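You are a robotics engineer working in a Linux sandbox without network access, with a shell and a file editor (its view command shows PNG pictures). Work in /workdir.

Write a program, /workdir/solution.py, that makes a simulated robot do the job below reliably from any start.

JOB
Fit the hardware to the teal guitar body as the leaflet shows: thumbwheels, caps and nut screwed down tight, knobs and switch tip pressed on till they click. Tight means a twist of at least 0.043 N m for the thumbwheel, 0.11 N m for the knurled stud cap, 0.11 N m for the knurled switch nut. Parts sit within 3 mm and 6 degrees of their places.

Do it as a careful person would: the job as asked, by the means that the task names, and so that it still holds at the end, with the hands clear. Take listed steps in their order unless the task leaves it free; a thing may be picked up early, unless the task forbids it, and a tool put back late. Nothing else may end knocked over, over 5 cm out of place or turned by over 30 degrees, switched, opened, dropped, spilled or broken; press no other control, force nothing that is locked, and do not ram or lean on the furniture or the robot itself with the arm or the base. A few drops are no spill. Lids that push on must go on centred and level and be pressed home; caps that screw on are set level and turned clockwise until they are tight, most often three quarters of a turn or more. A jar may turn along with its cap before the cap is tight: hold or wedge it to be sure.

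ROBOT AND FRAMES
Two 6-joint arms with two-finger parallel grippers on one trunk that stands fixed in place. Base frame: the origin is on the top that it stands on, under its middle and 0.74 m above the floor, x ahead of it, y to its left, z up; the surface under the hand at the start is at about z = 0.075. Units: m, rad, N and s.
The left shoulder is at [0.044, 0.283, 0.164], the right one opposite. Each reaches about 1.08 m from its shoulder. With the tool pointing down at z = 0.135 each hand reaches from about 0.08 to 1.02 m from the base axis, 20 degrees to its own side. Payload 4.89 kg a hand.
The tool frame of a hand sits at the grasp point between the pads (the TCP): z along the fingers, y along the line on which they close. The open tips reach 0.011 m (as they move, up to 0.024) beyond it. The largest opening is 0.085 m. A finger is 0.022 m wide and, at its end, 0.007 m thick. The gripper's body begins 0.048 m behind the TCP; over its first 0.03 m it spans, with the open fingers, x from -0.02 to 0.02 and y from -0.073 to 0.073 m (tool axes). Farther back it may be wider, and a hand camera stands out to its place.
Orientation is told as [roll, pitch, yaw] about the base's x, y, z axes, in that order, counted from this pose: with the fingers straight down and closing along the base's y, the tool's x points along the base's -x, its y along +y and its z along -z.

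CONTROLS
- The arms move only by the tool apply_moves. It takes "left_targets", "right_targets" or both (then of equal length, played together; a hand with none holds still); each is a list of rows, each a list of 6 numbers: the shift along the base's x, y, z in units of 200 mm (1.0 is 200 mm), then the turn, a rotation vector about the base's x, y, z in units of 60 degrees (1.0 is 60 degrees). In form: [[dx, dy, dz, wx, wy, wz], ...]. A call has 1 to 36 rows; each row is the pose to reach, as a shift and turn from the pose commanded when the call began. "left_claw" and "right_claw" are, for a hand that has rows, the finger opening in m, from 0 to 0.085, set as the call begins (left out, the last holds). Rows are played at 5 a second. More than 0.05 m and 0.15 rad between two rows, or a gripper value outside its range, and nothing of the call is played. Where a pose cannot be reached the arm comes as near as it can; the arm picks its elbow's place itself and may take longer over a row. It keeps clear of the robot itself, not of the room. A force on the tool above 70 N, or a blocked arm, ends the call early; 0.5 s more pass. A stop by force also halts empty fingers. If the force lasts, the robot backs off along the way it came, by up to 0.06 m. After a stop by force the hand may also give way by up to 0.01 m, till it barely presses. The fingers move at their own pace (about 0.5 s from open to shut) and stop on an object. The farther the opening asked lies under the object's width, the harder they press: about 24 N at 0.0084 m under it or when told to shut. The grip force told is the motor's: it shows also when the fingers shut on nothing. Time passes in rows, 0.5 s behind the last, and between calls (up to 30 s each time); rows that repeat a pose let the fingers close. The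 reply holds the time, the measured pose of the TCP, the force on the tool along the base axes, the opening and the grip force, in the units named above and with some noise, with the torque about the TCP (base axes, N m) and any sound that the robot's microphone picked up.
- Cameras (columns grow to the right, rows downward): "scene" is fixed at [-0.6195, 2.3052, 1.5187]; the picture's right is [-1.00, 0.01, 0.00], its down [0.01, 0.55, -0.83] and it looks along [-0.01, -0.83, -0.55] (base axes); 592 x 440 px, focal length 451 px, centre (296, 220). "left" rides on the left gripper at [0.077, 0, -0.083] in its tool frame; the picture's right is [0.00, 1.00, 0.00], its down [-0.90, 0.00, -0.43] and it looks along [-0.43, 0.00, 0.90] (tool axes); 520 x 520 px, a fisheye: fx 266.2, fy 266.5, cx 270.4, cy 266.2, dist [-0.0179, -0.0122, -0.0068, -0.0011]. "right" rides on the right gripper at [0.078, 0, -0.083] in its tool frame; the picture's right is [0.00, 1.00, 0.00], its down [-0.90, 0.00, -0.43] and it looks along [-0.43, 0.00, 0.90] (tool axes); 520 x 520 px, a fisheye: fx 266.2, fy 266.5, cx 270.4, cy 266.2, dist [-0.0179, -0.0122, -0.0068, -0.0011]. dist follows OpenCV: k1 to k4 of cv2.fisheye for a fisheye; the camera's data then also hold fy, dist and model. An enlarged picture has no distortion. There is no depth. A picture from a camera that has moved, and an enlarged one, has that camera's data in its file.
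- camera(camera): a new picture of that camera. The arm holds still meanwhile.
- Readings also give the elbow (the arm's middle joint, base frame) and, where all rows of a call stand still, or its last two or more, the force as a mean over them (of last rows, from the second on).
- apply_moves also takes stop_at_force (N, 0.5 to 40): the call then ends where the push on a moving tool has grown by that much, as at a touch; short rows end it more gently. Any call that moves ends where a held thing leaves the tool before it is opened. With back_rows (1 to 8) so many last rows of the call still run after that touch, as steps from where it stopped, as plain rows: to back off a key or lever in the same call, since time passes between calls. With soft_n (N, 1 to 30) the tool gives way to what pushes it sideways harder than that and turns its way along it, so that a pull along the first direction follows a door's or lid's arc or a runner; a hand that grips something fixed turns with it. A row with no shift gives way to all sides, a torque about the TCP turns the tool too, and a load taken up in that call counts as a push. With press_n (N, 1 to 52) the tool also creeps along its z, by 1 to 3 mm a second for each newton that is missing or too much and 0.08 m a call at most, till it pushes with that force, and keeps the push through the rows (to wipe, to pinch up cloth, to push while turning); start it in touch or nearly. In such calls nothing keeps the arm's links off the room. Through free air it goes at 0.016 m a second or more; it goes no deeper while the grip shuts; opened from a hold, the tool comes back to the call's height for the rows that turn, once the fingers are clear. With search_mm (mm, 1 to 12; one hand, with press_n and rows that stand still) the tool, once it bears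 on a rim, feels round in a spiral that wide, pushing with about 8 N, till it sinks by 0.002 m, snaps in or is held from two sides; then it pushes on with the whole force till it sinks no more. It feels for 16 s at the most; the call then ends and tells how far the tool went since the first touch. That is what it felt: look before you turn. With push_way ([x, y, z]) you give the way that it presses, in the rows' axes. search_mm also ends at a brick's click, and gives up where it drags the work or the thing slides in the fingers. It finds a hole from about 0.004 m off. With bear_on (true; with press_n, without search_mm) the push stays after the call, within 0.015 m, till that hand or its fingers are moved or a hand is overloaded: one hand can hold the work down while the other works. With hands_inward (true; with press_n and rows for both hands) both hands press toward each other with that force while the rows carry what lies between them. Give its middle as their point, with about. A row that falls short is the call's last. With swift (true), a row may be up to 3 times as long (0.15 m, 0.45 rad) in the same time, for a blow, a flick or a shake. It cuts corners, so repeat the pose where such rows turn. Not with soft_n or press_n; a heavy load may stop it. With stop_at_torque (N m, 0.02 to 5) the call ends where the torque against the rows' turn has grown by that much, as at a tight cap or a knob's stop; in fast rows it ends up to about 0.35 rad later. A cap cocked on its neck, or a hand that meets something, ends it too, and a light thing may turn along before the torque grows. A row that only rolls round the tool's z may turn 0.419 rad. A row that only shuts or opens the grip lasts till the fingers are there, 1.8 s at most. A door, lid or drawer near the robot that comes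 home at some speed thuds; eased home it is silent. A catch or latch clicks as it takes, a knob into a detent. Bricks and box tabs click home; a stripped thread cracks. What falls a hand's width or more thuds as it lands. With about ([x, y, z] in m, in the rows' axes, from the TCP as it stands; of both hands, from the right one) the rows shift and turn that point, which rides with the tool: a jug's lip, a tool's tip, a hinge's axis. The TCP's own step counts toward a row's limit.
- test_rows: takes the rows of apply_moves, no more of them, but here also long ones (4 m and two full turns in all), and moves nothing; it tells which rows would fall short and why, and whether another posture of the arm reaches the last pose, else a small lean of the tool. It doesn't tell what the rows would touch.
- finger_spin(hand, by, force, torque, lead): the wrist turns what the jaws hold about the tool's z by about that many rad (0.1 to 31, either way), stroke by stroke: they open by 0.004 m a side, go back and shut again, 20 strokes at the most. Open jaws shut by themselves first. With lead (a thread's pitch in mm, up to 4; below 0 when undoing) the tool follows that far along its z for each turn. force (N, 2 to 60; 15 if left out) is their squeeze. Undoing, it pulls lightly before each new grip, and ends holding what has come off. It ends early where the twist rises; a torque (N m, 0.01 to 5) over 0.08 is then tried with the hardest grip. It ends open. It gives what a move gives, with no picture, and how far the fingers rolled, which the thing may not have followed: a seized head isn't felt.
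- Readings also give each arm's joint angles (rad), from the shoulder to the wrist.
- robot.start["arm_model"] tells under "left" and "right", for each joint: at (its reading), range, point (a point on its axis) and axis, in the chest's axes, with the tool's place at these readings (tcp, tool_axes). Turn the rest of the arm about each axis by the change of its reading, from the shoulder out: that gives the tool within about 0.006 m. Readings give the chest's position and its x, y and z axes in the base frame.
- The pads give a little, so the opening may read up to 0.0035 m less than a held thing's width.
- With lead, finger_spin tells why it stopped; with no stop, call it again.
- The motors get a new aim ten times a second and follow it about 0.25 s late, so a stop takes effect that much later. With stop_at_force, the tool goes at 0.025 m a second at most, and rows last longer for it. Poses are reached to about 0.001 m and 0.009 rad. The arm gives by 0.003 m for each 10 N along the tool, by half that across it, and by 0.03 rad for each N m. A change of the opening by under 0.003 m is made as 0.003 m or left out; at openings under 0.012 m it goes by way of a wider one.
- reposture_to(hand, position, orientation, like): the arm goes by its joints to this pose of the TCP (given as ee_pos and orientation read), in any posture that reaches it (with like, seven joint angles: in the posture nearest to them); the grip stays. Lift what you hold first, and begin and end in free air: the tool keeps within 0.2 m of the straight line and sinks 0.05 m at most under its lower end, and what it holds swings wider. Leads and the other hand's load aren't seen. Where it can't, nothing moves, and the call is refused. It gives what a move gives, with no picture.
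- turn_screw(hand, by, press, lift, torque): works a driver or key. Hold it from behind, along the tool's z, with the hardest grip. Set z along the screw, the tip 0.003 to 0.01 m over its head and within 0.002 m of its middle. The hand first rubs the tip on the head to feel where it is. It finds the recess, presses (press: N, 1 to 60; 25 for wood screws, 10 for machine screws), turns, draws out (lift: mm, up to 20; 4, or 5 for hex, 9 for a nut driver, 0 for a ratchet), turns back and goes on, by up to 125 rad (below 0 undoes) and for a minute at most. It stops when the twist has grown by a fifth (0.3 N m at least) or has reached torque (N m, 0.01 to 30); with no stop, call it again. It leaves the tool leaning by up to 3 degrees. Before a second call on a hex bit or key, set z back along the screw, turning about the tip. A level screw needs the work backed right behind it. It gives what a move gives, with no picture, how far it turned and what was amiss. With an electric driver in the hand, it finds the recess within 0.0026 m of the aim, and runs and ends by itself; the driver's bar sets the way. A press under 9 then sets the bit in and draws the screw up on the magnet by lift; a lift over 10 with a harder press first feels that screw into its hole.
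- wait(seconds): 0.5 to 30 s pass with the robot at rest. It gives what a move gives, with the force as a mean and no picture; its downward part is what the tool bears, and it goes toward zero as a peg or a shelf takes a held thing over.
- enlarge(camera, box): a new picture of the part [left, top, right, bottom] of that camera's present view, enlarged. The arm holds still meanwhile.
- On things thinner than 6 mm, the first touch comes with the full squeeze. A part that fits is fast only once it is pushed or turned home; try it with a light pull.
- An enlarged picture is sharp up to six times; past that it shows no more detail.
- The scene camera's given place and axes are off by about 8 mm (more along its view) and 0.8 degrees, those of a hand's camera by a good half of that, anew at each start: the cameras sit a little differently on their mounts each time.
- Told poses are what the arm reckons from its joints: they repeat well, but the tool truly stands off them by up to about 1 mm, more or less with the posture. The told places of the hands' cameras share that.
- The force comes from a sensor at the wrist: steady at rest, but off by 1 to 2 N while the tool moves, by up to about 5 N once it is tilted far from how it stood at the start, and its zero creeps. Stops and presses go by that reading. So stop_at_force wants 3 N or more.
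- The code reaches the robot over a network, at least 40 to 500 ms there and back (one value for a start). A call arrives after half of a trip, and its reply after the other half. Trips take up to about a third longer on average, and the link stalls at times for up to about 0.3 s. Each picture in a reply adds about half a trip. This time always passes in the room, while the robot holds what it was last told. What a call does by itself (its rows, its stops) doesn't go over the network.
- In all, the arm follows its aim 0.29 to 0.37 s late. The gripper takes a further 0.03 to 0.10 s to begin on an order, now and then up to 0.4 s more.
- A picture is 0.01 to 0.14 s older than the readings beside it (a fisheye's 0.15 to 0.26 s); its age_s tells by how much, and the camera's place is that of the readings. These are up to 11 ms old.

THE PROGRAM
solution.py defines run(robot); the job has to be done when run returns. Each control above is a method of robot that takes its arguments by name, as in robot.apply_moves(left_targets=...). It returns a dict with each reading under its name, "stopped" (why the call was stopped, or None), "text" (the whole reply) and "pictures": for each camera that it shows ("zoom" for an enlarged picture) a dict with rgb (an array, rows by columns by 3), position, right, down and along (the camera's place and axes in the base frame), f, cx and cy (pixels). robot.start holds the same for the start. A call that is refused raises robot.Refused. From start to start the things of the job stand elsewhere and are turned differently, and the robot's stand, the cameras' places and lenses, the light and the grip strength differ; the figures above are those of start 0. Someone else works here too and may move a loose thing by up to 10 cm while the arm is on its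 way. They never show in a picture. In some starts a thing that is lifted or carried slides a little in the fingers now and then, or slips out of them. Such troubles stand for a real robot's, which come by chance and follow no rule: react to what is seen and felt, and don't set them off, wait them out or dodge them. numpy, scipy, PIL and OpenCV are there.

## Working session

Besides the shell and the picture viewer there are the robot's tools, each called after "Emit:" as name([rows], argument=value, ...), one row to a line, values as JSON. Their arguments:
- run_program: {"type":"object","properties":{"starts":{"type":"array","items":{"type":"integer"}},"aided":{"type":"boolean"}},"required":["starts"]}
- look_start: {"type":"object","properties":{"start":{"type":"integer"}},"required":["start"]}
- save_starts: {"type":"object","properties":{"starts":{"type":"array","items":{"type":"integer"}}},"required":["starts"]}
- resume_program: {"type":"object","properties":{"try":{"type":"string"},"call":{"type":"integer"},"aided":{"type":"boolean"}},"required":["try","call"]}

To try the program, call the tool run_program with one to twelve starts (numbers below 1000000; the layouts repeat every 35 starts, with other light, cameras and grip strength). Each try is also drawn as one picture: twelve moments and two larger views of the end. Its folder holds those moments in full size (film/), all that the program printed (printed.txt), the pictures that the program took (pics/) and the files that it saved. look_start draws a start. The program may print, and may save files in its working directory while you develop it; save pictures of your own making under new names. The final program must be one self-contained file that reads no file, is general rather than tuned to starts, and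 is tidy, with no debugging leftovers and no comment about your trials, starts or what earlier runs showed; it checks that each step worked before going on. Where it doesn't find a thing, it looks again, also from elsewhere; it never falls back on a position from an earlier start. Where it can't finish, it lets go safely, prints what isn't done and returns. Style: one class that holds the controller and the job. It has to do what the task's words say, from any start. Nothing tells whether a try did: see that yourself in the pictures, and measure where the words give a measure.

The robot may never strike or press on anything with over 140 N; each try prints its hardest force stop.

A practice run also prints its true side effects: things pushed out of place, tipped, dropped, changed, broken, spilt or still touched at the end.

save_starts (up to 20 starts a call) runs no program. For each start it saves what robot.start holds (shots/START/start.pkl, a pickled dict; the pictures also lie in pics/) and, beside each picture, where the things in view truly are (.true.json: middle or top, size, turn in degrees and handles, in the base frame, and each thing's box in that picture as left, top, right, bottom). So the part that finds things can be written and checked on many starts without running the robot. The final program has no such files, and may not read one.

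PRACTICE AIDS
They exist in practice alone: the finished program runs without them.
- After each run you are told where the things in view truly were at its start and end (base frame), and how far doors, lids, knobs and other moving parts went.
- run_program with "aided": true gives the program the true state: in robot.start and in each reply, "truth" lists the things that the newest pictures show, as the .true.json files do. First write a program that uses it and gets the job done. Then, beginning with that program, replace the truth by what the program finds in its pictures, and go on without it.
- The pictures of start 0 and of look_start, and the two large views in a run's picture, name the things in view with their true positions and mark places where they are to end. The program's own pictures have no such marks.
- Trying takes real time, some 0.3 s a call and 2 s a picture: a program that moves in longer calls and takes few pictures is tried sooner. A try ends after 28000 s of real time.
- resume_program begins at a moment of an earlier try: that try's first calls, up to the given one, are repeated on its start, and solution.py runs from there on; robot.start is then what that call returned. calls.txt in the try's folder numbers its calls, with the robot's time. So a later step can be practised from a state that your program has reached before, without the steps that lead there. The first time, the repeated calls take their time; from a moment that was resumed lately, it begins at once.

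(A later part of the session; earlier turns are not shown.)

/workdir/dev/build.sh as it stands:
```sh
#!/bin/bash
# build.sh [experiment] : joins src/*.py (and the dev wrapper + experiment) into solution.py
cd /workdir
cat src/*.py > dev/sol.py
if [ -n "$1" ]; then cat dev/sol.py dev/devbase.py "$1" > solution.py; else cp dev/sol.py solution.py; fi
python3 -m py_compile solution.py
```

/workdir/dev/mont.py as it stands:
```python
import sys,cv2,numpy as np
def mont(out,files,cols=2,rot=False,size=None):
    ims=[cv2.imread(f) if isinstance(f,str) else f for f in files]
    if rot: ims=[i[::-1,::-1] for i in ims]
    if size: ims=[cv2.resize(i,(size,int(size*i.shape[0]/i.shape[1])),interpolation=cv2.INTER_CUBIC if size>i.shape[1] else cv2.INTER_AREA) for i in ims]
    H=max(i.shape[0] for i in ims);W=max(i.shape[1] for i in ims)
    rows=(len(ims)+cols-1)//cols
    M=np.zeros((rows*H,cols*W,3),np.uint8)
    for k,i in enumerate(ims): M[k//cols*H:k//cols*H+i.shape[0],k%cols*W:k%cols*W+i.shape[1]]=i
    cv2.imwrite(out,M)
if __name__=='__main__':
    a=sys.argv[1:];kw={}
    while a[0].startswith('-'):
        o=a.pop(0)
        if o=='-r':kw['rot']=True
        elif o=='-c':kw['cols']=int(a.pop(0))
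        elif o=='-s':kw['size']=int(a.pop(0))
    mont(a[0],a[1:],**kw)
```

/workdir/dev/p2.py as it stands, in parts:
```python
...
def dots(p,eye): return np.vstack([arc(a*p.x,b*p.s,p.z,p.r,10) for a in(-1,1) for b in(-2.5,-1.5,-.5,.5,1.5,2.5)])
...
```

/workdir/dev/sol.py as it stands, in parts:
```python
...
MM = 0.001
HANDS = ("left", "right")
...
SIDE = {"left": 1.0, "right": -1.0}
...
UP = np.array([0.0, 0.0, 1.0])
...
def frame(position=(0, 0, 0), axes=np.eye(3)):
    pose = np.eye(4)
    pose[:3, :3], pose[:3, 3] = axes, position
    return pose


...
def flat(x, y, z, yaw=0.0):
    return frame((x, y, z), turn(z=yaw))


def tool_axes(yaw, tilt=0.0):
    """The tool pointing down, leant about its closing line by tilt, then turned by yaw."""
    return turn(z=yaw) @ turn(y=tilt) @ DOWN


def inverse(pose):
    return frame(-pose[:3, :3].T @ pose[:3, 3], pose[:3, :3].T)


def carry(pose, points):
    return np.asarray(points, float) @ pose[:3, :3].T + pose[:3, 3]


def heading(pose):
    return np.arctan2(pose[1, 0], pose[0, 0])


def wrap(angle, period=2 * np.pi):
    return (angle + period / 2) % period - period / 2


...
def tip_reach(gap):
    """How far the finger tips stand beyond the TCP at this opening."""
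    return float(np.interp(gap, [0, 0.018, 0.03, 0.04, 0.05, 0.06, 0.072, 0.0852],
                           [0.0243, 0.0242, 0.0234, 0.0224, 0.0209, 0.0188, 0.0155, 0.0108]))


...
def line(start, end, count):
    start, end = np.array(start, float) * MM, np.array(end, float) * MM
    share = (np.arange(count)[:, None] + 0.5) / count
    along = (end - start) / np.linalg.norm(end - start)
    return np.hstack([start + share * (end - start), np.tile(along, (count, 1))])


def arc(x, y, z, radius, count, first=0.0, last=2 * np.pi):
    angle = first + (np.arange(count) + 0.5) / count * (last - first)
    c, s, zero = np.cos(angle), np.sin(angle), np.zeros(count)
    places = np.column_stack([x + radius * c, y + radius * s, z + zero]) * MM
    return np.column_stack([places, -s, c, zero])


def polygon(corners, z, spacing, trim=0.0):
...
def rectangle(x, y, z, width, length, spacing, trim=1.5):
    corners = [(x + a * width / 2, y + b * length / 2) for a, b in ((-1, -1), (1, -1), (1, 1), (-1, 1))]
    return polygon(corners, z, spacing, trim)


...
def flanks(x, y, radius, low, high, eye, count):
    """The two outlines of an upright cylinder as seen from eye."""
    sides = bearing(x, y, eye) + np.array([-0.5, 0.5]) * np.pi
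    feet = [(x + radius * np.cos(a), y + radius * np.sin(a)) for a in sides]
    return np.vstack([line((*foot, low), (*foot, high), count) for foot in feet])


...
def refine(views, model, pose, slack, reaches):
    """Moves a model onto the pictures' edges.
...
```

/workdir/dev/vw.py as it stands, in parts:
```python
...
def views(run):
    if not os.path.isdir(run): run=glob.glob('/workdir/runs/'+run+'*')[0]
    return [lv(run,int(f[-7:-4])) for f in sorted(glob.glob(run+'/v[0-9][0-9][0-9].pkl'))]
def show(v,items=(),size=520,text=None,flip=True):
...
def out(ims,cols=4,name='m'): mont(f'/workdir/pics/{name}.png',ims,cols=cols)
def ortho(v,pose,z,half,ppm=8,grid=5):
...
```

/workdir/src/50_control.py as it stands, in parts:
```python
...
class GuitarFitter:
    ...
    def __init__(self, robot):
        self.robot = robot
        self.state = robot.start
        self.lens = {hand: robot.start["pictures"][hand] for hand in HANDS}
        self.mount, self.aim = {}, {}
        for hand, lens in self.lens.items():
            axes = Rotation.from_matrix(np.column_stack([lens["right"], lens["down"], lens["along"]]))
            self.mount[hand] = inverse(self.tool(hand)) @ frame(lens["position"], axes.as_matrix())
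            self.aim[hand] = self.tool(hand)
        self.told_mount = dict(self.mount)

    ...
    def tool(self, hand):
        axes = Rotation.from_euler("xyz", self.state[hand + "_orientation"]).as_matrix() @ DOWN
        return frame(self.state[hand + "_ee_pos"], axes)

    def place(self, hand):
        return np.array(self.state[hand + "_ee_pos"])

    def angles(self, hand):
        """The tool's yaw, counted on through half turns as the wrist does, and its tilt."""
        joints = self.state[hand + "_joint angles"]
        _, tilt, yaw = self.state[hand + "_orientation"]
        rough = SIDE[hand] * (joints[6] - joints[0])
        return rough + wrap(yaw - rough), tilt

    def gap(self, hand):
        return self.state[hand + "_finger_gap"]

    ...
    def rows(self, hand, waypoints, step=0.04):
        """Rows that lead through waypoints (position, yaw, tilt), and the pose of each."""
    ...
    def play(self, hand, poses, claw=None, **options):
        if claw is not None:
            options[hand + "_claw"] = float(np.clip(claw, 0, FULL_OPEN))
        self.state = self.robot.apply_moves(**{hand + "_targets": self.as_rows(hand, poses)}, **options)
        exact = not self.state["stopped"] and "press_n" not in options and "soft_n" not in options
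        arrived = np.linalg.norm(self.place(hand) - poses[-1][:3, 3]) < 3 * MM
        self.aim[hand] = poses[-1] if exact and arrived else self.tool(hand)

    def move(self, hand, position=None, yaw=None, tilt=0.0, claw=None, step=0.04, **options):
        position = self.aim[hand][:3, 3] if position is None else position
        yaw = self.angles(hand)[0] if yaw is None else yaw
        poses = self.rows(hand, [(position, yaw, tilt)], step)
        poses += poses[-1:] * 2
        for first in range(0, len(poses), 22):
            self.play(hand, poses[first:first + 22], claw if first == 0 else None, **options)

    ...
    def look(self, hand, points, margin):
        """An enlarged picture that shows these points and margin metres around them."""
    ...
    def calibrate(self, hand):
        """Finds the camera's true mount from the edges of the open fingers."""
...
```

View /workdir/pics/m.png

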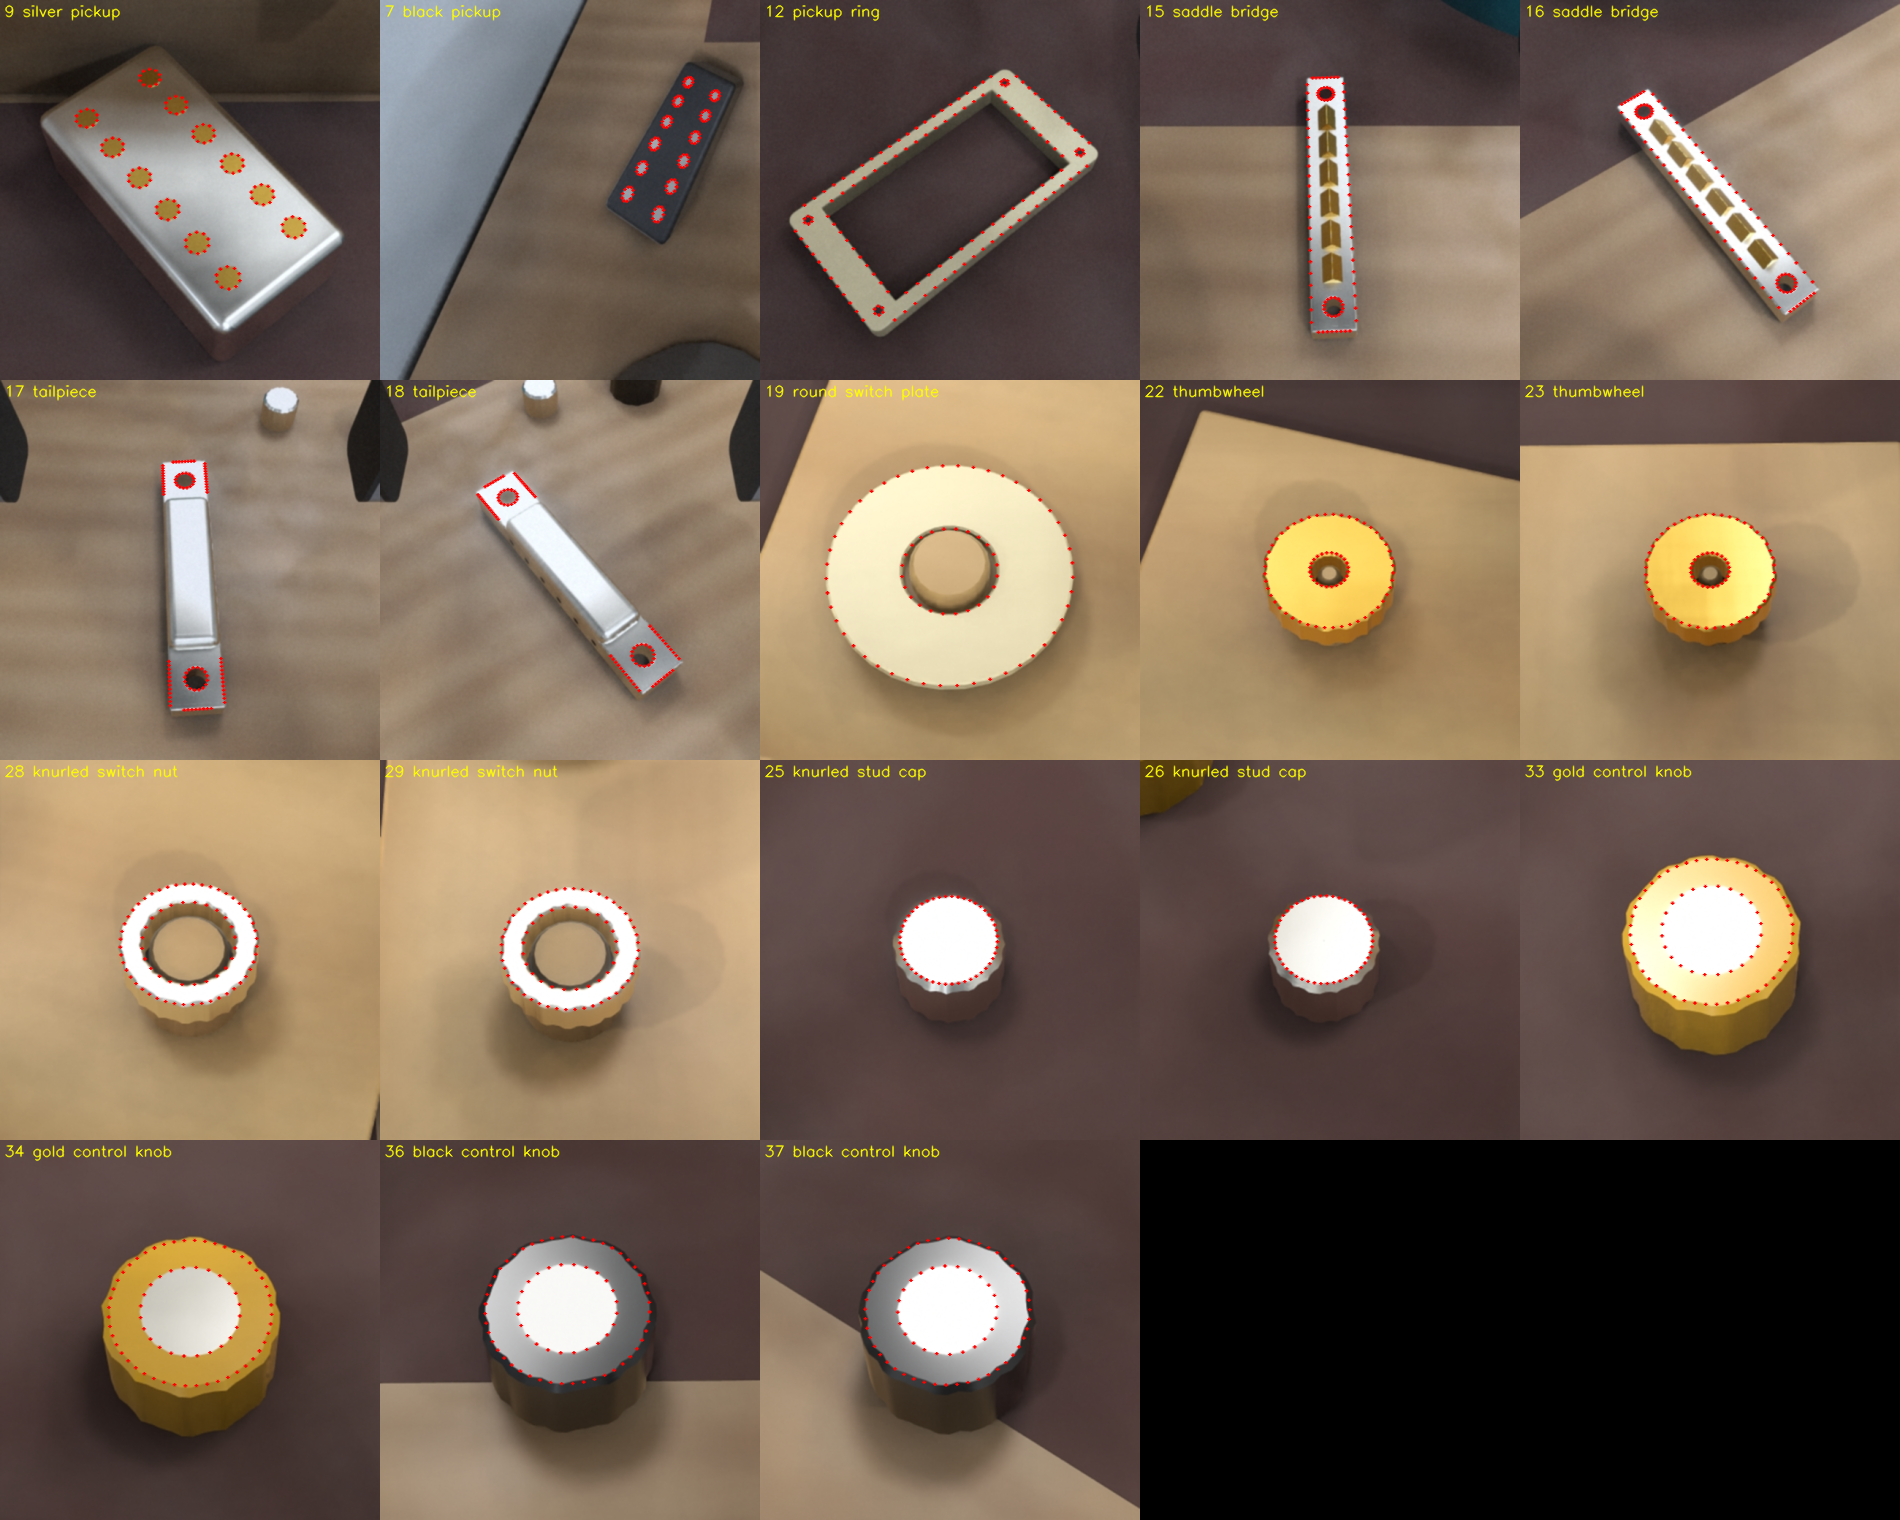

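```bash
cd /workdir
cat > src/20_parts.py <<'E'


# ------------------------------------------------------------------------------------- parts
# A part's frame has its origin under its middle, y along its length and z up; lengths are in mm.

def pickup_edges(eye):
    return np.vstack([arc(x, y, 25.3, 2.5, 10) for x in (-9, 9) for y in range(-25, 26, 10)])


def ring_edges(eye):
    return np.vstack([rectangle(0, 0, 8, 46, 90, 3.5, 4), rectangle(0, 0, 8, 37.6, 69.6, 3.5)]
                     + [arc(x, y, 8, 1.3, 6) for x in (-18, 18) for y in (-40, 40)])


def bridge_edges(eye):
    return np.vstack([rectangle(0, 0, 8.3, 12.5, 88, 2, 1)] + [arc(0, y, 8.3, 2.7, 18) for y in (-37, 37)])


def tailpiece_edges(eye):
    return np.vstack([line((x, y * 34, 10.2), (x, y * 50, 10.2), 10) for x in (-8.8, 8.8) for y in (-1, 1)]
                     + [line((-8, y, 10.2), (8, y, 10.2), 10) for y in (-51, 51)]
                     + [arc(0, y, 10.2, 3.8, 20) for y in (-41, 41)])


def circles(z, *radii):
    edges = np.vstack([arc(0, 0, z, radius, int(12 + 3 * radius)) for radius in radii])
    return lambda eye: edges


def part(edges, width, length, height, grip):
    """grip: how high above the part's foot the finger tips end."""
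    return Record(edges=edges, width=width * MM, length=length * MM, height=height * MM, grip=grip * MM,
                  round=width == length)


PARTS = {
    "thumbwheel": part(circles(5.2, 8.7, 2.6), 18, 18, 5, -1),
    "tailpiece": part(tailpiece_edges, 17.6, 102, 15, 3),
    "saddle bridge": part(bridge_edges, 12.5, 88, 13, 1.5),
    "stud cap": part(circles(12, 7), 16, 16, 12, 3),
    "silver pickup": part(pickup_edges, 36, 68, 25, 16),
    "black pickup": part(pickup_edges, 36, 68, 25, 16),
    "pickup ring": part(ring_edges, 46, 90, 8, 2),
    "switch plate": part(circles(2, 17, 6.6), 34, 34, 2, 0),
    "switch nut": part(circles(6, 9.2, 6.3), 19, 19, 6, 1),
    "gold knob": part(circles(16.2, 11.5, 7), 25, 25, 16, 4),
    "black knob": part(circles(16.2, 11.5, 7), 25, 25, 16, 4),
}

# The body's frame lies on its top face, in the middle of the bridge cavity, x toward the neck.
BODY_TOP = 0.042
POSTS = [(-50, -37), (-50, 37)]
STUDS = [(-100, -41), (-100, 41)]
CAVITIES = [(0, 0), (94, 0)]
SHAFTS = [(-14, -90), (-62, -118), (-110, -96), (-156, -68)]
SWITCH = (156.2, 82.1)


def post_edges(x, y, eye):
    return np.vstack([arc(x, y, 4.2, 5.5, 24), flanks(x, y, 1.9, 8, 18, eye, 8), arc(x, y, 20.2, 1.15, 8)])


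def stud_edges(x, y, eye):
    return np.vstack([arc(x, y, 2.3, 7.5, 28), flanks(x, y, 3, 8, 18, eye, 6), arc(x, y, 20.4, 2, 12)])


def shaft_edges(x, y, eye):
    corners = [(x + 6.05 * np.cos(a), y + 6.05 * np.sin(a)) for a in np.arange(6) * np.pi / 3]
    return np.vstack([polygon(corners, 3.1, 1.5, 0.5), flanks(x, y, 3, 7, 13, eye, 4), arc(x, y, 14.2, 2.3, 14)])


def switch_edges(x, y, eye):
    return np.vstack([arc(x, y, 9, 5.4, 24), flanks(x, y, 5.8, 1, 8, eye, 6), flanks(x, y, 1.8, 14, 21, eye, 6)])


def cavity_edges(x, y, eye):
    return rectangle(x, y, 0, 37.3, 69.3, 3)


def body_edges(eye):
    return np.vstack([post_edges(*at, eye) for at in POSTS] + [stud_edges(*at, eye) for at in STUDS]
                     + [shaft_edges(*at, eye) for at in SHAFTS] + [cavity_edges(*at, eye) for at in CAVITIES]
                     + [switch_edges(*SWITCH, eye)])
E
cat > dev/devbase.py <<'E'


import pickle, time
np.set_printoptions(precision=2,suppress=True,linewidth=200)
_log=open('log.txt','w')
def log(*a): print(*a,file=_log,flush=True)
def mm(p): return np.round(np.array(p)*1000,2)
def ps(P): return '%s r%s'%(mm(P[:3,3]),np.round(np.degrees(Rotation.from_matrix(P[:3,:3]).as_euler('xyz')),1))
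class Dev(GuitarFitter):
    tag=''; count=0
    def enlarge(self,hand,box):
        v=super().enlarge(hand,box); Dev.count+=1; v.n=Dev.count
        d=dict(v.__dict__); d['image']=np.round(v.image).astype(np.uint8); d['hand']=hand; d['gap']=self.gap(hand); d['tag']=self.tag; d['clear']=np.packbits(v.clear)
        pickle.dump(d,open('v%03d.pkl'%Dev.count,'wb')); return v
    def truth(self,rep=None):
        return (rep or self.state).get('truth',[])
    def say(self,hand,what=''):
        s=self.state
        extra=[l for l in s['text'].split('\n') if l and not l.startswith(('left_','right_','time','chest'))]
        log(what,'t%.0f'%s['time'],mm(self.place(hand)),np.array(s[hand+'_orientation']).round(3).tolist(),'F',s[hand+'_wrist_force'],'T',s[hand+'_ft_torque'],'gap %.1f'%(self.gap(hand)*1000),s[hand+'_grasp_force'],'|',' '.join(extra)[:500])
E
cat > dev/e2.py <<'E'
def fit(g,h,model,pose,slack,pts,margin,reaches=(16,10,6,4,3,2.5)):
    v=g.look(h,carry(pose,np.array(pts)*MM),margin)
    P,q=refine([v],model,pose,slack,reaches); log('  fit',v.n,g.tag,ps(P),'q%.2f'%q); return P
def lower(g,h,p,yaw,force,step,tilt=0.0):
    poses=g.rows(h,[(p,yaw,tilt)],step); g.play(h,(poses+poses[-1:]*2)[:36],stop_at_force=force); g.say(h,'lower')
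def grab(g,h,name,pose,yaw,grip=None):
    k=PARTS[name]; g.tag=name; p=pose[:3,3]
    g.move(h,[*g.aim[h][:2,3],0.16]); g.move(h,[p[0],p[1],0.16],yaw,claw=k.width+16*MM); g.move(h,[p[0],p[1],p[2]+k.height+0.055],yaw)
    pose=fit(g,h,k.edges,pose,[3*MM,3*MM,.3*MM,1e-3,1e-3,1e-4 if k.round else .05],[(0,y,k.height*1000) for y in(-k.length*500,k.length*500)],k.width*.8)
    p=pose[:3,3]+UP*((k.grip if grip is None else grip)+tip_reach(k.width))
    if not k.round: yaw=yaw+wrap(heading(pose)+np.pi/2-yaw,np.pi)
    g.move(h,p+UP*(k.height+4*MM),yaw); lower(g,h,p,yaw,5,3*MM)
    g.move(h,claw=0); g.say(h,'shut'); held=inverse(g.tool(h))@pose
    g.move(h,p+UP*.02,step=.006); g.move(h,[p[0],p[1],.16]); g.say(h,'up'); log('  held',ps(held))
    return held
def inhand(g,h,name,held):
    k=PARTS[name]; g.tag='held '+name
    P=fit(g,h,k.edges,g.tool(h)@held,[1*MM,1*MM,.5*MM,.02,.02,1e-4 if k.round else .02],[(0,y,k.height*1000) for y in(-k.length*500,k.length*500)],k.width*.7)
    held=inverse(g.tool(h))@P; log('  held',ps(held)); return held
def site(g,h,body,spots,edges,yaw,back,up):
    c=carry(body,np.r_[np.mean(spots,0),0]*MM); g.tag='site'
    p=c-tool_axes(yaw)[:,0]*back; g.move(h,[p[0],p[1],.16],yaw); g.move(h,[p[0],p[1],c[2]+up],yaw)
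    o=np.mean(spots,0); S=body@flat(*(o*MM),0)
    return fit(g,h,lambda eye:np.vstack([edges(*(np.array(s)-o),eye) for s in spots]),S,[1.5*MM,1.5*MM,.4*MM,1e-3,1e-3,.003],[(*(np.array(s)-o),z) for s in spots for z in(0,20)],.014 if edges!=cavity_edges else .045)
def start(robot):
    g=Dev(robot)
    for h in HANDS: log(h,g.calibrate(h))
    g.move('right',[0.45,-0.45,0.3],0); g.move('left',[0.48,0.07,0.17],0); g.tag='body'
    body=flat(.45,.051+.0155,.042,-np.pi/2)
    v=g.look('left',carry(body,np.array([(-120,0,0),(110,0,0)])*MM),.01)
    body,q=refine([v],body_edges,body,[3*MM,3*MM,.5*MM,.003,.003,.02],(10,6,4,3,2)); log('body',ps(body),q)
    g.move('left',[0.45,0.48,0.3],0)
    return g,body
def run(robot):
    g,body=start(robot); h='right'
    for i,(x,y) in enumerate([(.569,-.276),(.553,-.334)]):
        held=grab(g,h,'thumbwheel',flat(x,y,.0175),0.0)
        S=site(g,h,body,[POSTS[i]],post_edges,0,.03,.08)
        held=inhand(g,h,'thumbwheel',held)
        p=S[:3,3]-tool_axes(0)@held[:3,3]
        g.move(h,p+UP*.024,0); g.say(h,'over'); log('  goal',mm(p))
        lower(g,h,p+UP*.002,0,4,1.0*MM); log('  foot',mm((g.tool(h)@held)[:3,3]-S[:3,3]))
        g.tag='on'; g.look(h,S[:3,3]+UP*.01,.025)
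        for j in range(4):
            g.state=robot.finger_spin(hand=h,by=2*np.pi*1.5,torque=0.06,lead=0.7 if i==0 else 1.0); g.aim[h]=g.tool(h); g.say(h,'spin')
            g.look(h,S[:3,3]+UP*.01,.025)
            if 'twist' in g.state['text']: break
        g.move(h,claw=.035); g.move(h,g.place(h)+UP*.05); g.look(h,S[:3,3]+UP*.01,.025)
E
dev/build.sh dev/e2.py
```

```text
(no output)
```

Emit:
run_program(starts=[0], aided=true)

```text
start 0: the program ran to its end; ended at 410 s after 64 calls; force stops 0; side effects: none; picture: runs/010_start0/film.png
truly, at the start (base frame, m): black pickup middle [0.215, 0.44, 0.013], turned 68.0 degrees; pickup ring middle [0.477, 0.458, 0.004], turned 74.0 degrees; silver pickup middle [0.589, 0.342, 0.013], turned 129.0 degrees; pickup ring middle [0.438, 0.347, 0.004], turned -140.0 degrees; saddle bridge middle [0.235, 0.267, 0.007], turned -88.0 degrees; tailpiece middle [0.151, 0.082, 0.008], turned 93.0 degrees; round switch plate middle [0.511, -0.26, 0.018], turned -105.0 degrees; thumbwheel middle [0.569, -0.276, 0.02], turned -105.0 degrees; knurled stud cap middle [0.4, -0.269, 0.006], turned 9.0 degrees; thumbwheel middle [0.553, -0.334, 0.02], turned -105.0 degrees; knurled stud cap middle [0.237, 0.041, 0.006], turned -17.0 degrees; knurled switch nut middle [0.495, -0.318, 0.02], turned -105.0 degrees; switch tip middle [0.158, -0.152, 0.005], turned 130.0 degrees; gold control knob middle [0.38, -0.222, 0.008], turned -37.0 degrees; gold control knob middle [0.231, -0.099, 0.008], turned -31.0 degrees; black control knob middle [0.269, -0.239, 0.008], turned 102.0 degrees
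truly, at the end (base frame, m): black pickup middle [0.215, 0.44, 0.013], turned 68.0 degrees; pickup ring middle [0.477, 0.458, 0.004], turned 74.0 degrees; silver pickup middle [0.589, 0.342, 0.013], turned 129.0 degrees; pickup ring middle [0.438, 0.347, 0.004], turned -140.0 degrees; saddle bridge middle [0.235, 0.267, 0.007], turned -88.0 degrees; tailpiece middle [0.151, 0.082, 0.008], turned 93.0 degrees; round switch plate middle [0.511, -0.26, 0.018], turned -105.0 degrees; thumbwheel middle [0.412, 0.116, 0.049], turned -101.0 degrees; knurled stud cap middle [0.4, -0.269, 0.006], turned 9.0 degrees; thumbwheel middle [0.486, 0.116, 0.049], turned -98.0 degrees; knurled stud cap middle [0.237, 0.041, 0.006], turned -17.0 degrees; knurled switch nut middle [0.495, -0.318, 0.02], turned -105.0 degrees; switch tip middle [0.158, -0.152, 0.005], turned 130.0 degrees; gold control knob middle [0.38, -0.222, 0.008], turned -37.0 degrees; gold control knob middle [0.231, -0.099, 0.008], turned -31.0 degrees; black control knob middle [0.269, -0.239, 0.008], turned 102.0 degrees
```

```bash
cd /workdir; cat runs/010_start0/log.txt; python3 - <<'E'
import sys; sys.path.insert(0,'dev')
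from vw import *
V=views('010')
out([show(v,size=300) for v in V[6:]],cols=6)
E
```

```text
left 0.9825581395348837
right 0.9883720930232558
body [449.94  66.77  41.77] r[ -0.    0.  -89.9] 0.8612167300380228
  fit 8 thumbwheel [ 569.12 -276.14   17.47] r[0. 0. 0.] q0.84
lower t22 [ 569.3 -276.4   41.1] [0.002, 0.0, 0.0] F [0.0, 0.1, -0.2] T [0.0, 0.01, 0.0] gap 34.1 0.0 | right joints allow a turn about the tool's z of: [2.967, -2.967]
shut t24 [ 569.3 -276.4   41.1] [0.002, 0.0, 0.0] F [0.0, 0.1, -0.2] T [0.01, 0.01, 0.0] gap 17.2 23.5 | right joints allow a turn about the tool's z of: [2.967, -2.967]
up t28 [ 569.1 -276.2  160.3] [0.002, 0.0, 0.0] F [0.7, 0.0, -0.4] T [0.02, 0.12, -0.01] gap 17.2 23.6 | right joints allow a turn about the tool's z of: [2.967, -2.967]
  held [ 0.18  0.22 23.63] r[ 179.9   -0.  -180. ]
  fit 9 site [413.03 116.13  42.01] r[ -0.    0.  -89.9] q0.85
  fit 10 held thumbwheel [442.61 116.29  98.01] r[0.  0.1 0. ] q0.63
  held [-0.11 -0.05 23.79] r[ 179.9   -0.1 -180. ]
over t35 [412.7 115.5  89.5] [0.002, 0.0, 0.0] F [-0.3, 0.1, -0.1] T [0.01, -0.04, 0.02] gap 17.2 23.9 | right joints allow a turn about the tool's z of: [2.269, -3.84]
  goal [412.91 116.18  65.8 ]
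lower t40 [413.  116.   74.8] [0.002, 0.0, 0.0] F [-0.7, 0.2, 0.6] T [0.0, -0.06, 0.01] gap 17.2 23.8 | right joints allow a turn about the tool's z of: [2.269, -3.84] stopped in row 18 (right hand): the force on the tool changed by as much as was asked; the commanded pose now lies on the row's line, as far along as the tool got
  foot [ 0.09 -0.13  9.  ]
spin t78 [412.7 115.9  72.4] [-0.007, -0.003, -0.004] F [0.2, 0.3, 0.5] T [-0.04, 0.04, 0.0] gap 26.8 0.0 | fingers rolled: 9.425 strokes: 5
spin t118 [412.6 116.1  70.9] [-0.016, 0.002, 0.0] F [0.0, 0.5, -0.2] T [-0.06, 0.02, 0.0] gap 27.6 0.0 | fingers rolled: 9.425 strokes: 5
spin t159 [412.8 116.4  69.7] [-0.026, -0.003, 0.0] F [-0.3, -0.1, -0.1] T [0.04, -0.04, 0.0] gap 27.6 0.0 | fingers rolled: 9.425 strokes: 5
spin t206 [412.5 116.1  67.5] [-0.026, -0.011, 0.089] F [-1.3, -0.1, -0.1] T [0.03, -0.19, 0.0] gap 27.6 0.0 | fingers rolled: 8.517 strokes: 6 stopped: the twist at the wrist rose to the torque asked for
  fit 17 thumbwheel [ 553.23 -333.83   17.47] r[0. 0. 0.] q0.84
lower t221 [ 553.6 -334.    40.4] [-0.004, 0.0, 0.002] F [-0.4, -0.6, 0.1] T [0.09, -0.05, -0.01] gap 35.6 0.1 | right joints allow a turn about the tool's z of: [3.142, -2.967]
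shut t223 [ 553.6 -334.1   40.4] [-0.004, 0.0, 0.002] F [-0.6, -0.6, 0.2] T [0.09, -0.07, 0.0] gap 17.5 23.7 | right joints allow a turn about the tool's z of: [3.142, -2.967]
up t227 [ 553.6 -334.2  159.8] [-0.004, 0.0, 0.002] F [0.1, -0.1, -0.1] T [0.02, 0.05, -0.01] gap 17.5 23.4 | right joints allow a turn about the tool's z of: [3.142, -2.967]
  held [ 0.36  0.36 22.93] r[-179.8   -0.  -179.9]
  fit 18 site [486.49 115.74  42.03] r[ -0.    0.  -89.9] q0.90
  fit 19 held thumbwheel [516.98 116.41  98.46] r[-0.9  0.3 -0. ] q0.63
  held [ 0.07  0.05 22.94] r[ 179.2   -0.2 -179.9]
over t234 [486.4 115.7  89.2] [-0.002, 0.002, 0.002] F [-0.1, -0.1, 0.1] T [0.03, 0.0, 0.0] gap 17.5 23.7 | right joints allow a turn about the tool's z of: [2.269, -3.665]
  goal [486.56 115.69  64.97]
lower t239 [486.6 115.5  73.9] [0.0, 0.002, 0.002] F [-0.2, -0.5, 0.5] T [0.11, -0.03, 0.02] gap 17.2 24.5 | right joints allow a turn about the tool's z of: [2.269, -3.665] stopped in row 20 (right hand): the force on the tool changed by as much as was asked; the commanded pose now lies on the row's line, as far along as the tool got
  foot [-0.01 -0.19  8.93]
spin t279 [486.2 115.9  71.8] [-0.005, 0.002, -0.002] F [-1.0, 0.2, -0.5] T [0.0, -0.13, 0.02] gap 26.8 0.1 | fingers rolled: 9.425 strokes: 5
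spin t318 [486.7 115.9  70.5] [-0.014, 0.004, -0.003] F [-0.4, -0.5, 0.0] T [0.08, -0.04, 0.0] gap 27.6 0.0 | fingers rolled: 9.425 strokes: 5
spin t358 [486.3 116.   67.9] [-0.026, 0.005, -0.002] F [-0.1, 0.2, -0.1] T [-0.01, -0.01, 0.0] gap 27.6 0.0 | fingers rolled: 9.425 strokes: 5
spin t406 [486.3 116.3  67.5] [-0.026, 0.012, 0.124] F [-0.5, 0.2, 0.4] T [-0.01, -0.05, -0.02] gap 26.4 0.0 | fingers rolled: 8.587 strokes: 6 stopped: the twist at the wrist rose to the torque asked for
```

View /workdir/pics/m.png

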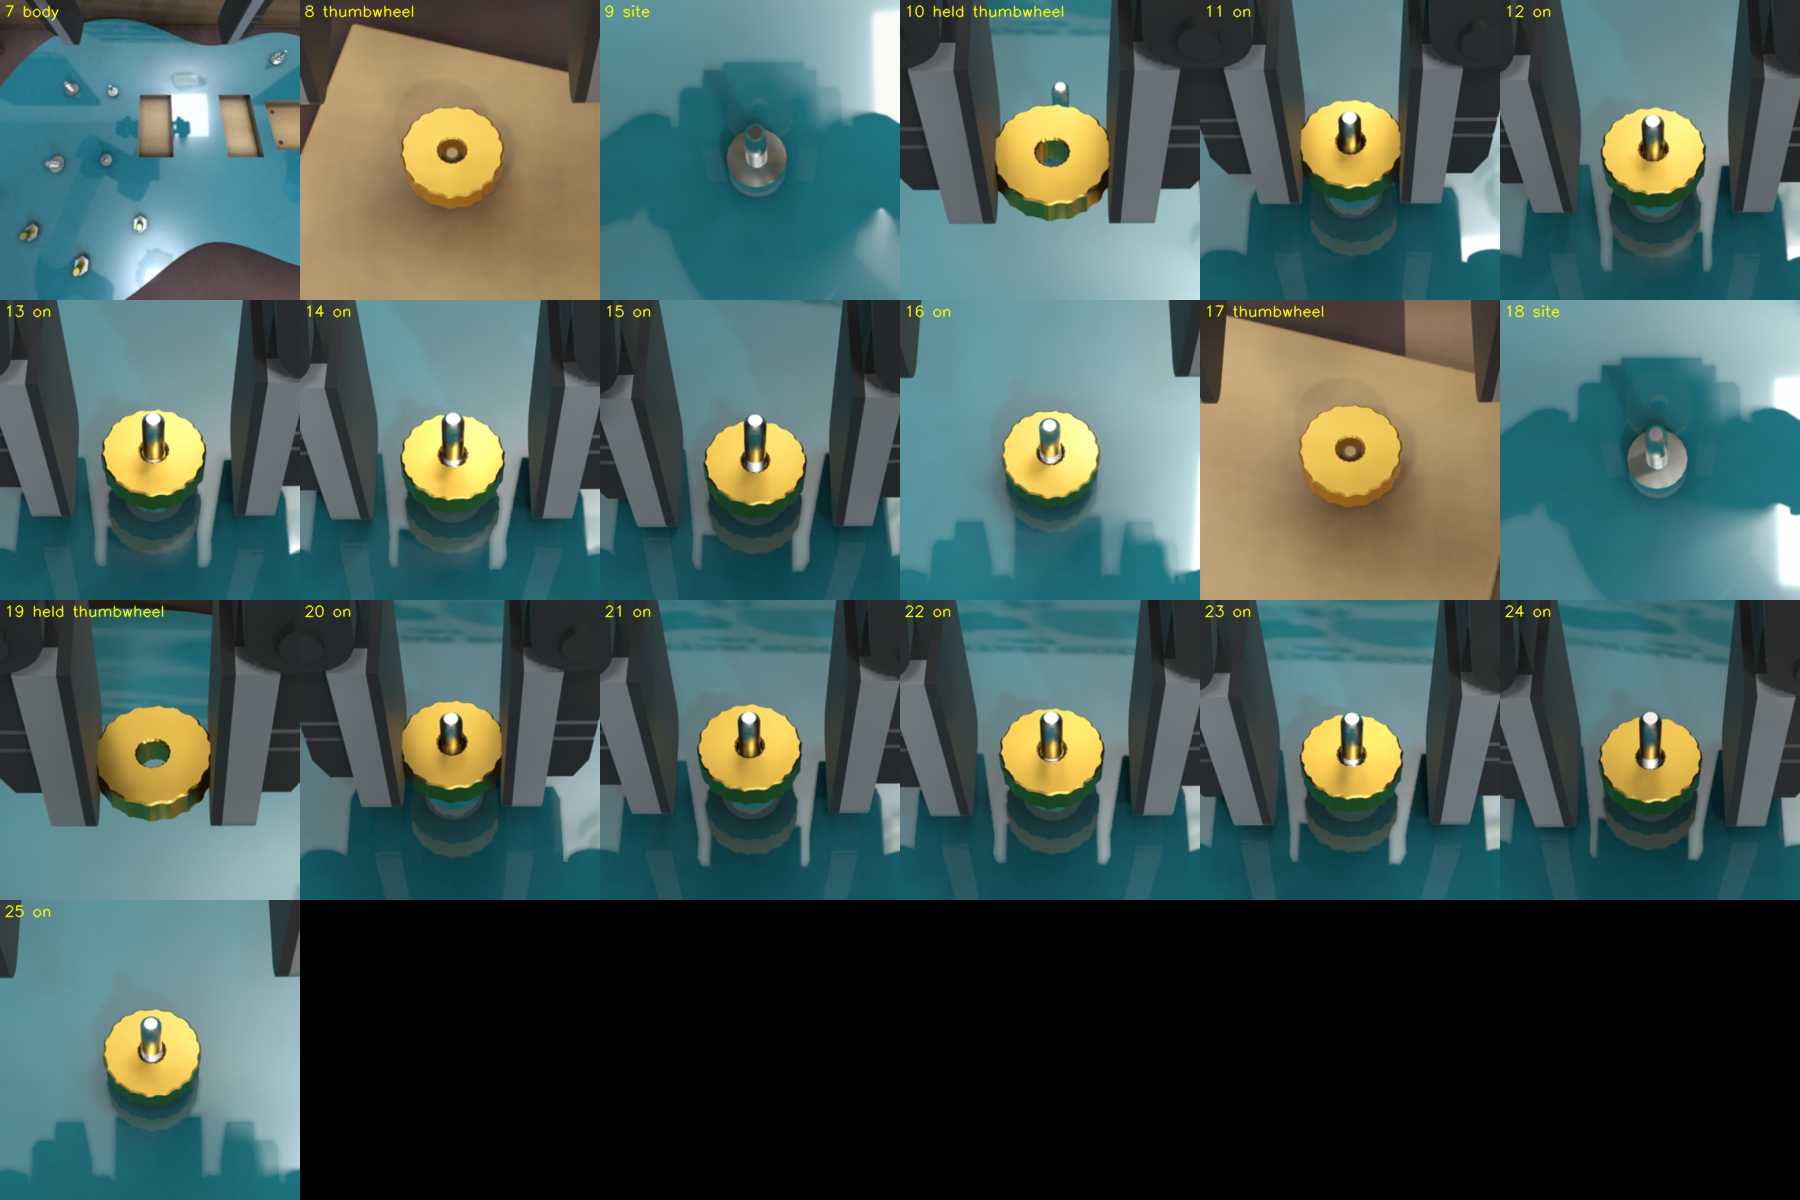

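```bash
cd /workdir; tail -5 runs/010_start0/calls.txt | cut -c1-200
python3 - <<'E'
p='/workdir/src/50_control.py'; s=open(p).read()
s=s.replace('''        self.lens = {hand: robot.start["pictures"][hand] for hand in HANDS}
''','''        self.lens = {hand: robot.camera(camera=hand)["pictures"][hand] for hand in HANDS}
''')
open(p,'w').write(s)
s=open('/workdir/dev/e2.py').read()
lib=s[:s.index('def run(robot)')]
lib=lib.replace("    for h in HANDS: log(h,g.calibrate(h))\n","    for h in HANDS:\n        g.move(h,[*g.place(h)[:2],.2],claw=.085); log(h,g.calibrate(h))\n")
lib+='''
def twist(g,h,n=8,step=.02):
    g.move(h,claw=0); g.say(h,'tw0'); y0=g.angles(h)[0]
    for j in range(1,n+1):
        g.move(h,yaw=y0-step*j); log('   tw %.3f'%(y0-g.angles(h)[0]),g.state[h+'_ft_torque'],[l for l in g.state['text'].split('\\n') if 'sound' in l or 'crack' in l])
def put(g,h,name,body,spots,edges,top,final,back=.03,force=4,step=1.0*MM):
    k=PARTS[name]
    S=site(g,h,body,spots,edges,0,back,.09); held=g.held=inhand(g,h,name,g.held)
    yaw=0.0 if k.round else wrap(heading(S)-heading(frame(axes=tool_axes(0))@held),np.pi)
    p=S[:3,3]-tool_axes(yaw)@held[:3,3]
    g.move(h,p+UP*(top+4)*MM,yaw); g.say(h,'over'); log('  goal',mm(p),yaw)
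    lower(g,h,p+UP*(final-2)*MM,yaw,force,step); log('  foot',mm((g.tool(h)@held)[:3,3]-S[:3,3]))
    g.tag='on'; g.look(h,S[:3,3]+UP*.01,max(.025,k.length*.7)); return S
def leave(g,h,name,S):
    k=PARTS[name]; g.move(h,claw=k.width+8*MM); g.say(h,'open'); g.move(h,g.place(h)+UP*.05,step=.01); g.tag='left'; g.look(h,S[:3,3]+UP*.01,max(.025,k.length*.6))
def park(g,h): g.move(h,[*g.place(h)[:2],.2]); g.move(h,[.45,.48*SIDE[h],.3],0)
def spin(g,h,by,torque,lead):
    g.state=g.robot.finger_spin(hand=h,by=by,torque=torque,lead=lead); g.aim[h]=g.tool(h); g.say(h,'spin'); return 'twist' in g.state['text']
r=np.radians
'''
open('/workdir/dev/elib.py','w').write(lib)
open('/workdir/dev/e3.py','w').write('''
def run(robot):
    g,body=start(robot); h='right'
    c=carry(body,np.array([*POSTS[0],0])*MM); g.move(h,[c[0],c[1],.16],0,claw=.03); g.move(h,c+UP*.0275); twist(g,h,6,.015); g.move(h,claw=.03); park(g,h)
    h='left'
    g.held=grab(g,h,'tailpiece',flat(.151,.082,0,r(93)),0.0); S=put(g,h,'tailpiece',body,STUDS,stud_edges,20.4,2.3,.075); leave(g,h,'tailpiece',S)
    g.held=grab(g,h,'saddle bridge',flat(.235,.267,0,r(-88)),0.0); S=put(g,h,'saddle bridge',body,POSTS,lambda x,y,eye:np.vstack([arc(x,y,9.4,8.7,36),flanks(x,y,1.9,12,18,eye,6),arc(x,y,20.2,1.15,8)]),20.2,9.2,.07); leave(g,h,'saddle bridge',S)
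    g.held=grab(g,h,'silver pickup',flat(.588,.343,0,r(129)),r(39)); S=put(g,h,'silver pickup',body,CAVITIES[:1],cavity_edges,0,-16,.06); leave(g,h,'silver pickup',S)
    g.held=grab(g,h,'pickup ring',flat(.438,.347,0,r(-140)),r(-50)); S=put(g,h,'pickup ring',body,CAVITIES[:1],cavity_edges,14,0,.07); leave(g,h,'pickup ring',S)
    park(g,h); h='right'
    for i,(x,y) in enumerate([(.4,-.269),(.237,.041)]):
        g.held=grab(g,h,'stud cap',flat(x,y,0),0.0,.006); S=put(g,h,'stud cap',body,STUDS[i:i+1],lambda x,y,eye:np.vstack([arc(x,y,12.5,3.8,20),flanks(x,y,3,14,19,eye,5),arc(x,y,20.4,2,12),line((x-8.8,y-5,12.5),(x-8.8,y+5,12.5),8),line((x+8.8,y-5,12.5),(x+8.8,y+5,12.5),8)]),20.4,12.3)
        for j in range(4):
            done=spin(g,h,2*np.pi*2,.16,1.0); g.look(h,S[:3,3]+UP*.02,.025)
            if done: break
        if i: twist(g,h,6,.015)
        leave(g,h,'stud cap',S)
    g.held=grab(g,h,'switch plate',flat(.511,-.26,0.0174),0.0); S=put(g,h,'switch plate',body,[SWITCH],switch_edges,22,0); leave(g,h,'switch plate',S)
    g.held=grab(g,h,'switch nut',flat(.495,-.318,0.0174),0.0); S=put(g,h,'switch nut',body,[SWITCH],lambda x,y,eye:np.vstack([arc(x,y,2,17,60),arc(x,y,9,5.4,24),flanks(x,y,1.8,14,21,eye,6)]),22,2)
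    for j in range(4):
        done=spin(g,h,2*np.pi*2,.16,1.0); g.look(h,S[:3,3]+UP*.01,.025)
        if done: break
    twist(g,h,6,.015); leave(g,h,'switch nut',S)
    g.held=grab(g,h,'gold knob',flat(.38,-.222,0),0.0); S=put(g,h,'gold knob',body,SHAFTS[:1],shaft_edges,14.2,2)
    for f in (10,16,24,32):
        g.play(h,[g.aim[h]]*10,press_n=f); g.say(h,'press%d'%f); log('  foot',mm((g.tool(h)@g.held)[:3,3]-S[:3,3]))
    leave(g,h,'gold knob',S)
''')
E
cat dev/elib.py dev/e3.py > /tmp/e.py; dev/build.sh /tmp/e.py
```

```text
60 405.5 s finger_spin
61 405.8 s enlarge
62 407.4 s apply_moves
63 409.1 s apply_moves
64 409.3 s enlarge
```

Emit:
resume_program(try="010_start0", call=64, aided=true)

```text
start 0: the program ran to its end; ended at 1172 s after 237 calls; force stops 0; side effects: none; picture: runs/011_start0/film.png
truly, at the start (base frame, m): black pickup middle [0.215, 0.44, 0.013], turned 68.0 degrees; pickup ring middle [0.477, 0.458, 0.004], turned 74.0 degrees; silver pickup middle [0.589, 0.342, 0.013], turned 129.0 degrees; pickup ring middle [0.438, 0.347, 0.004], turned -140.0 degrees; saddle bridge middle [0.235, 0.267, 0.007], turned -88.0 degrees; tailpiece middle [0.151, 0.082, 0.008], turned 93.0 degrees; round switch plate middle [0.511, -0.26, 0.018], turned -105.0 degrees; thumbwheel middle [0.569, -0.276, 0.02], turned -105.0 degrees; knurled stud cap middle [0.4, -0.269, 0.006], turned 9.0 degrees; thumbwheel middle [0.553, -0.334, 0.02], turned -105.0 degrees; knurled stud cap middle [0.237, 0.041, 0.006], turned -17.0 degrees; knurled switch nut middle [0.495, -0.318, 0.02], turned -105.0 degrees; switch tip middle [0.158, -0.152, 0.005], turned 130.0 degrees; gold control knob middle [0.38, -0.222, 0.008], turned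 -37.0 degrees; gold control knob middle [0.231, -0.099, 0.008], turned -31.0 degrees; black control knob middle [0.269, -0.239, 0.008], turned 102.0 degrees
truly, at the end (base frame, m): black pickup middle [0.215, 0.44, 0.013], turned 68.0 degrees; pickup ring middle [0.477, 0.458, 0.004], turned 74.0 degrees; silver pickup middle [0.589, 0.342, 0.013], turned 129.0 degrees; pickup ring middle [0.448, 0.065, 0.046], turned -90.0 degrees; saddle bridge middle [0.235, 0.267, 0.007], turned -88.0 degrees; tailpiece middle [0.447, 0.165, 0.052], turned 90.0 degrees; round switch plate middle [0.515, -0.26, 0.018], turned -107.0 degrees; thumbwheel middle [0.411, 0.115, 0.049], turned -105.0 degrees; knurled stud cap middle [0.407, 0.165, 0.061], turned -4.0 degrees; thumbwheel middle [0.485, 0.115, 0.049], turned -98.0 degrees; knurled stud cap middle [0.489, 0.165, 0.061], turned -32.0 degrees; knurled switch nut middle [0.53, -0.091, 0.053], turned 107.0 degrees; gold control knob middle [0.358, 0.079, 0.053], turned -44.0 degrees; gold control knob middle [0.231, -0.099, 0.008], turned -31.0 degrees; black control knob middle [0.269, -0.239, 0.008], turned 102.0 degrees; black control knob middle [0.222, -0.003, 0.008], turned 76.0 degrees
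```

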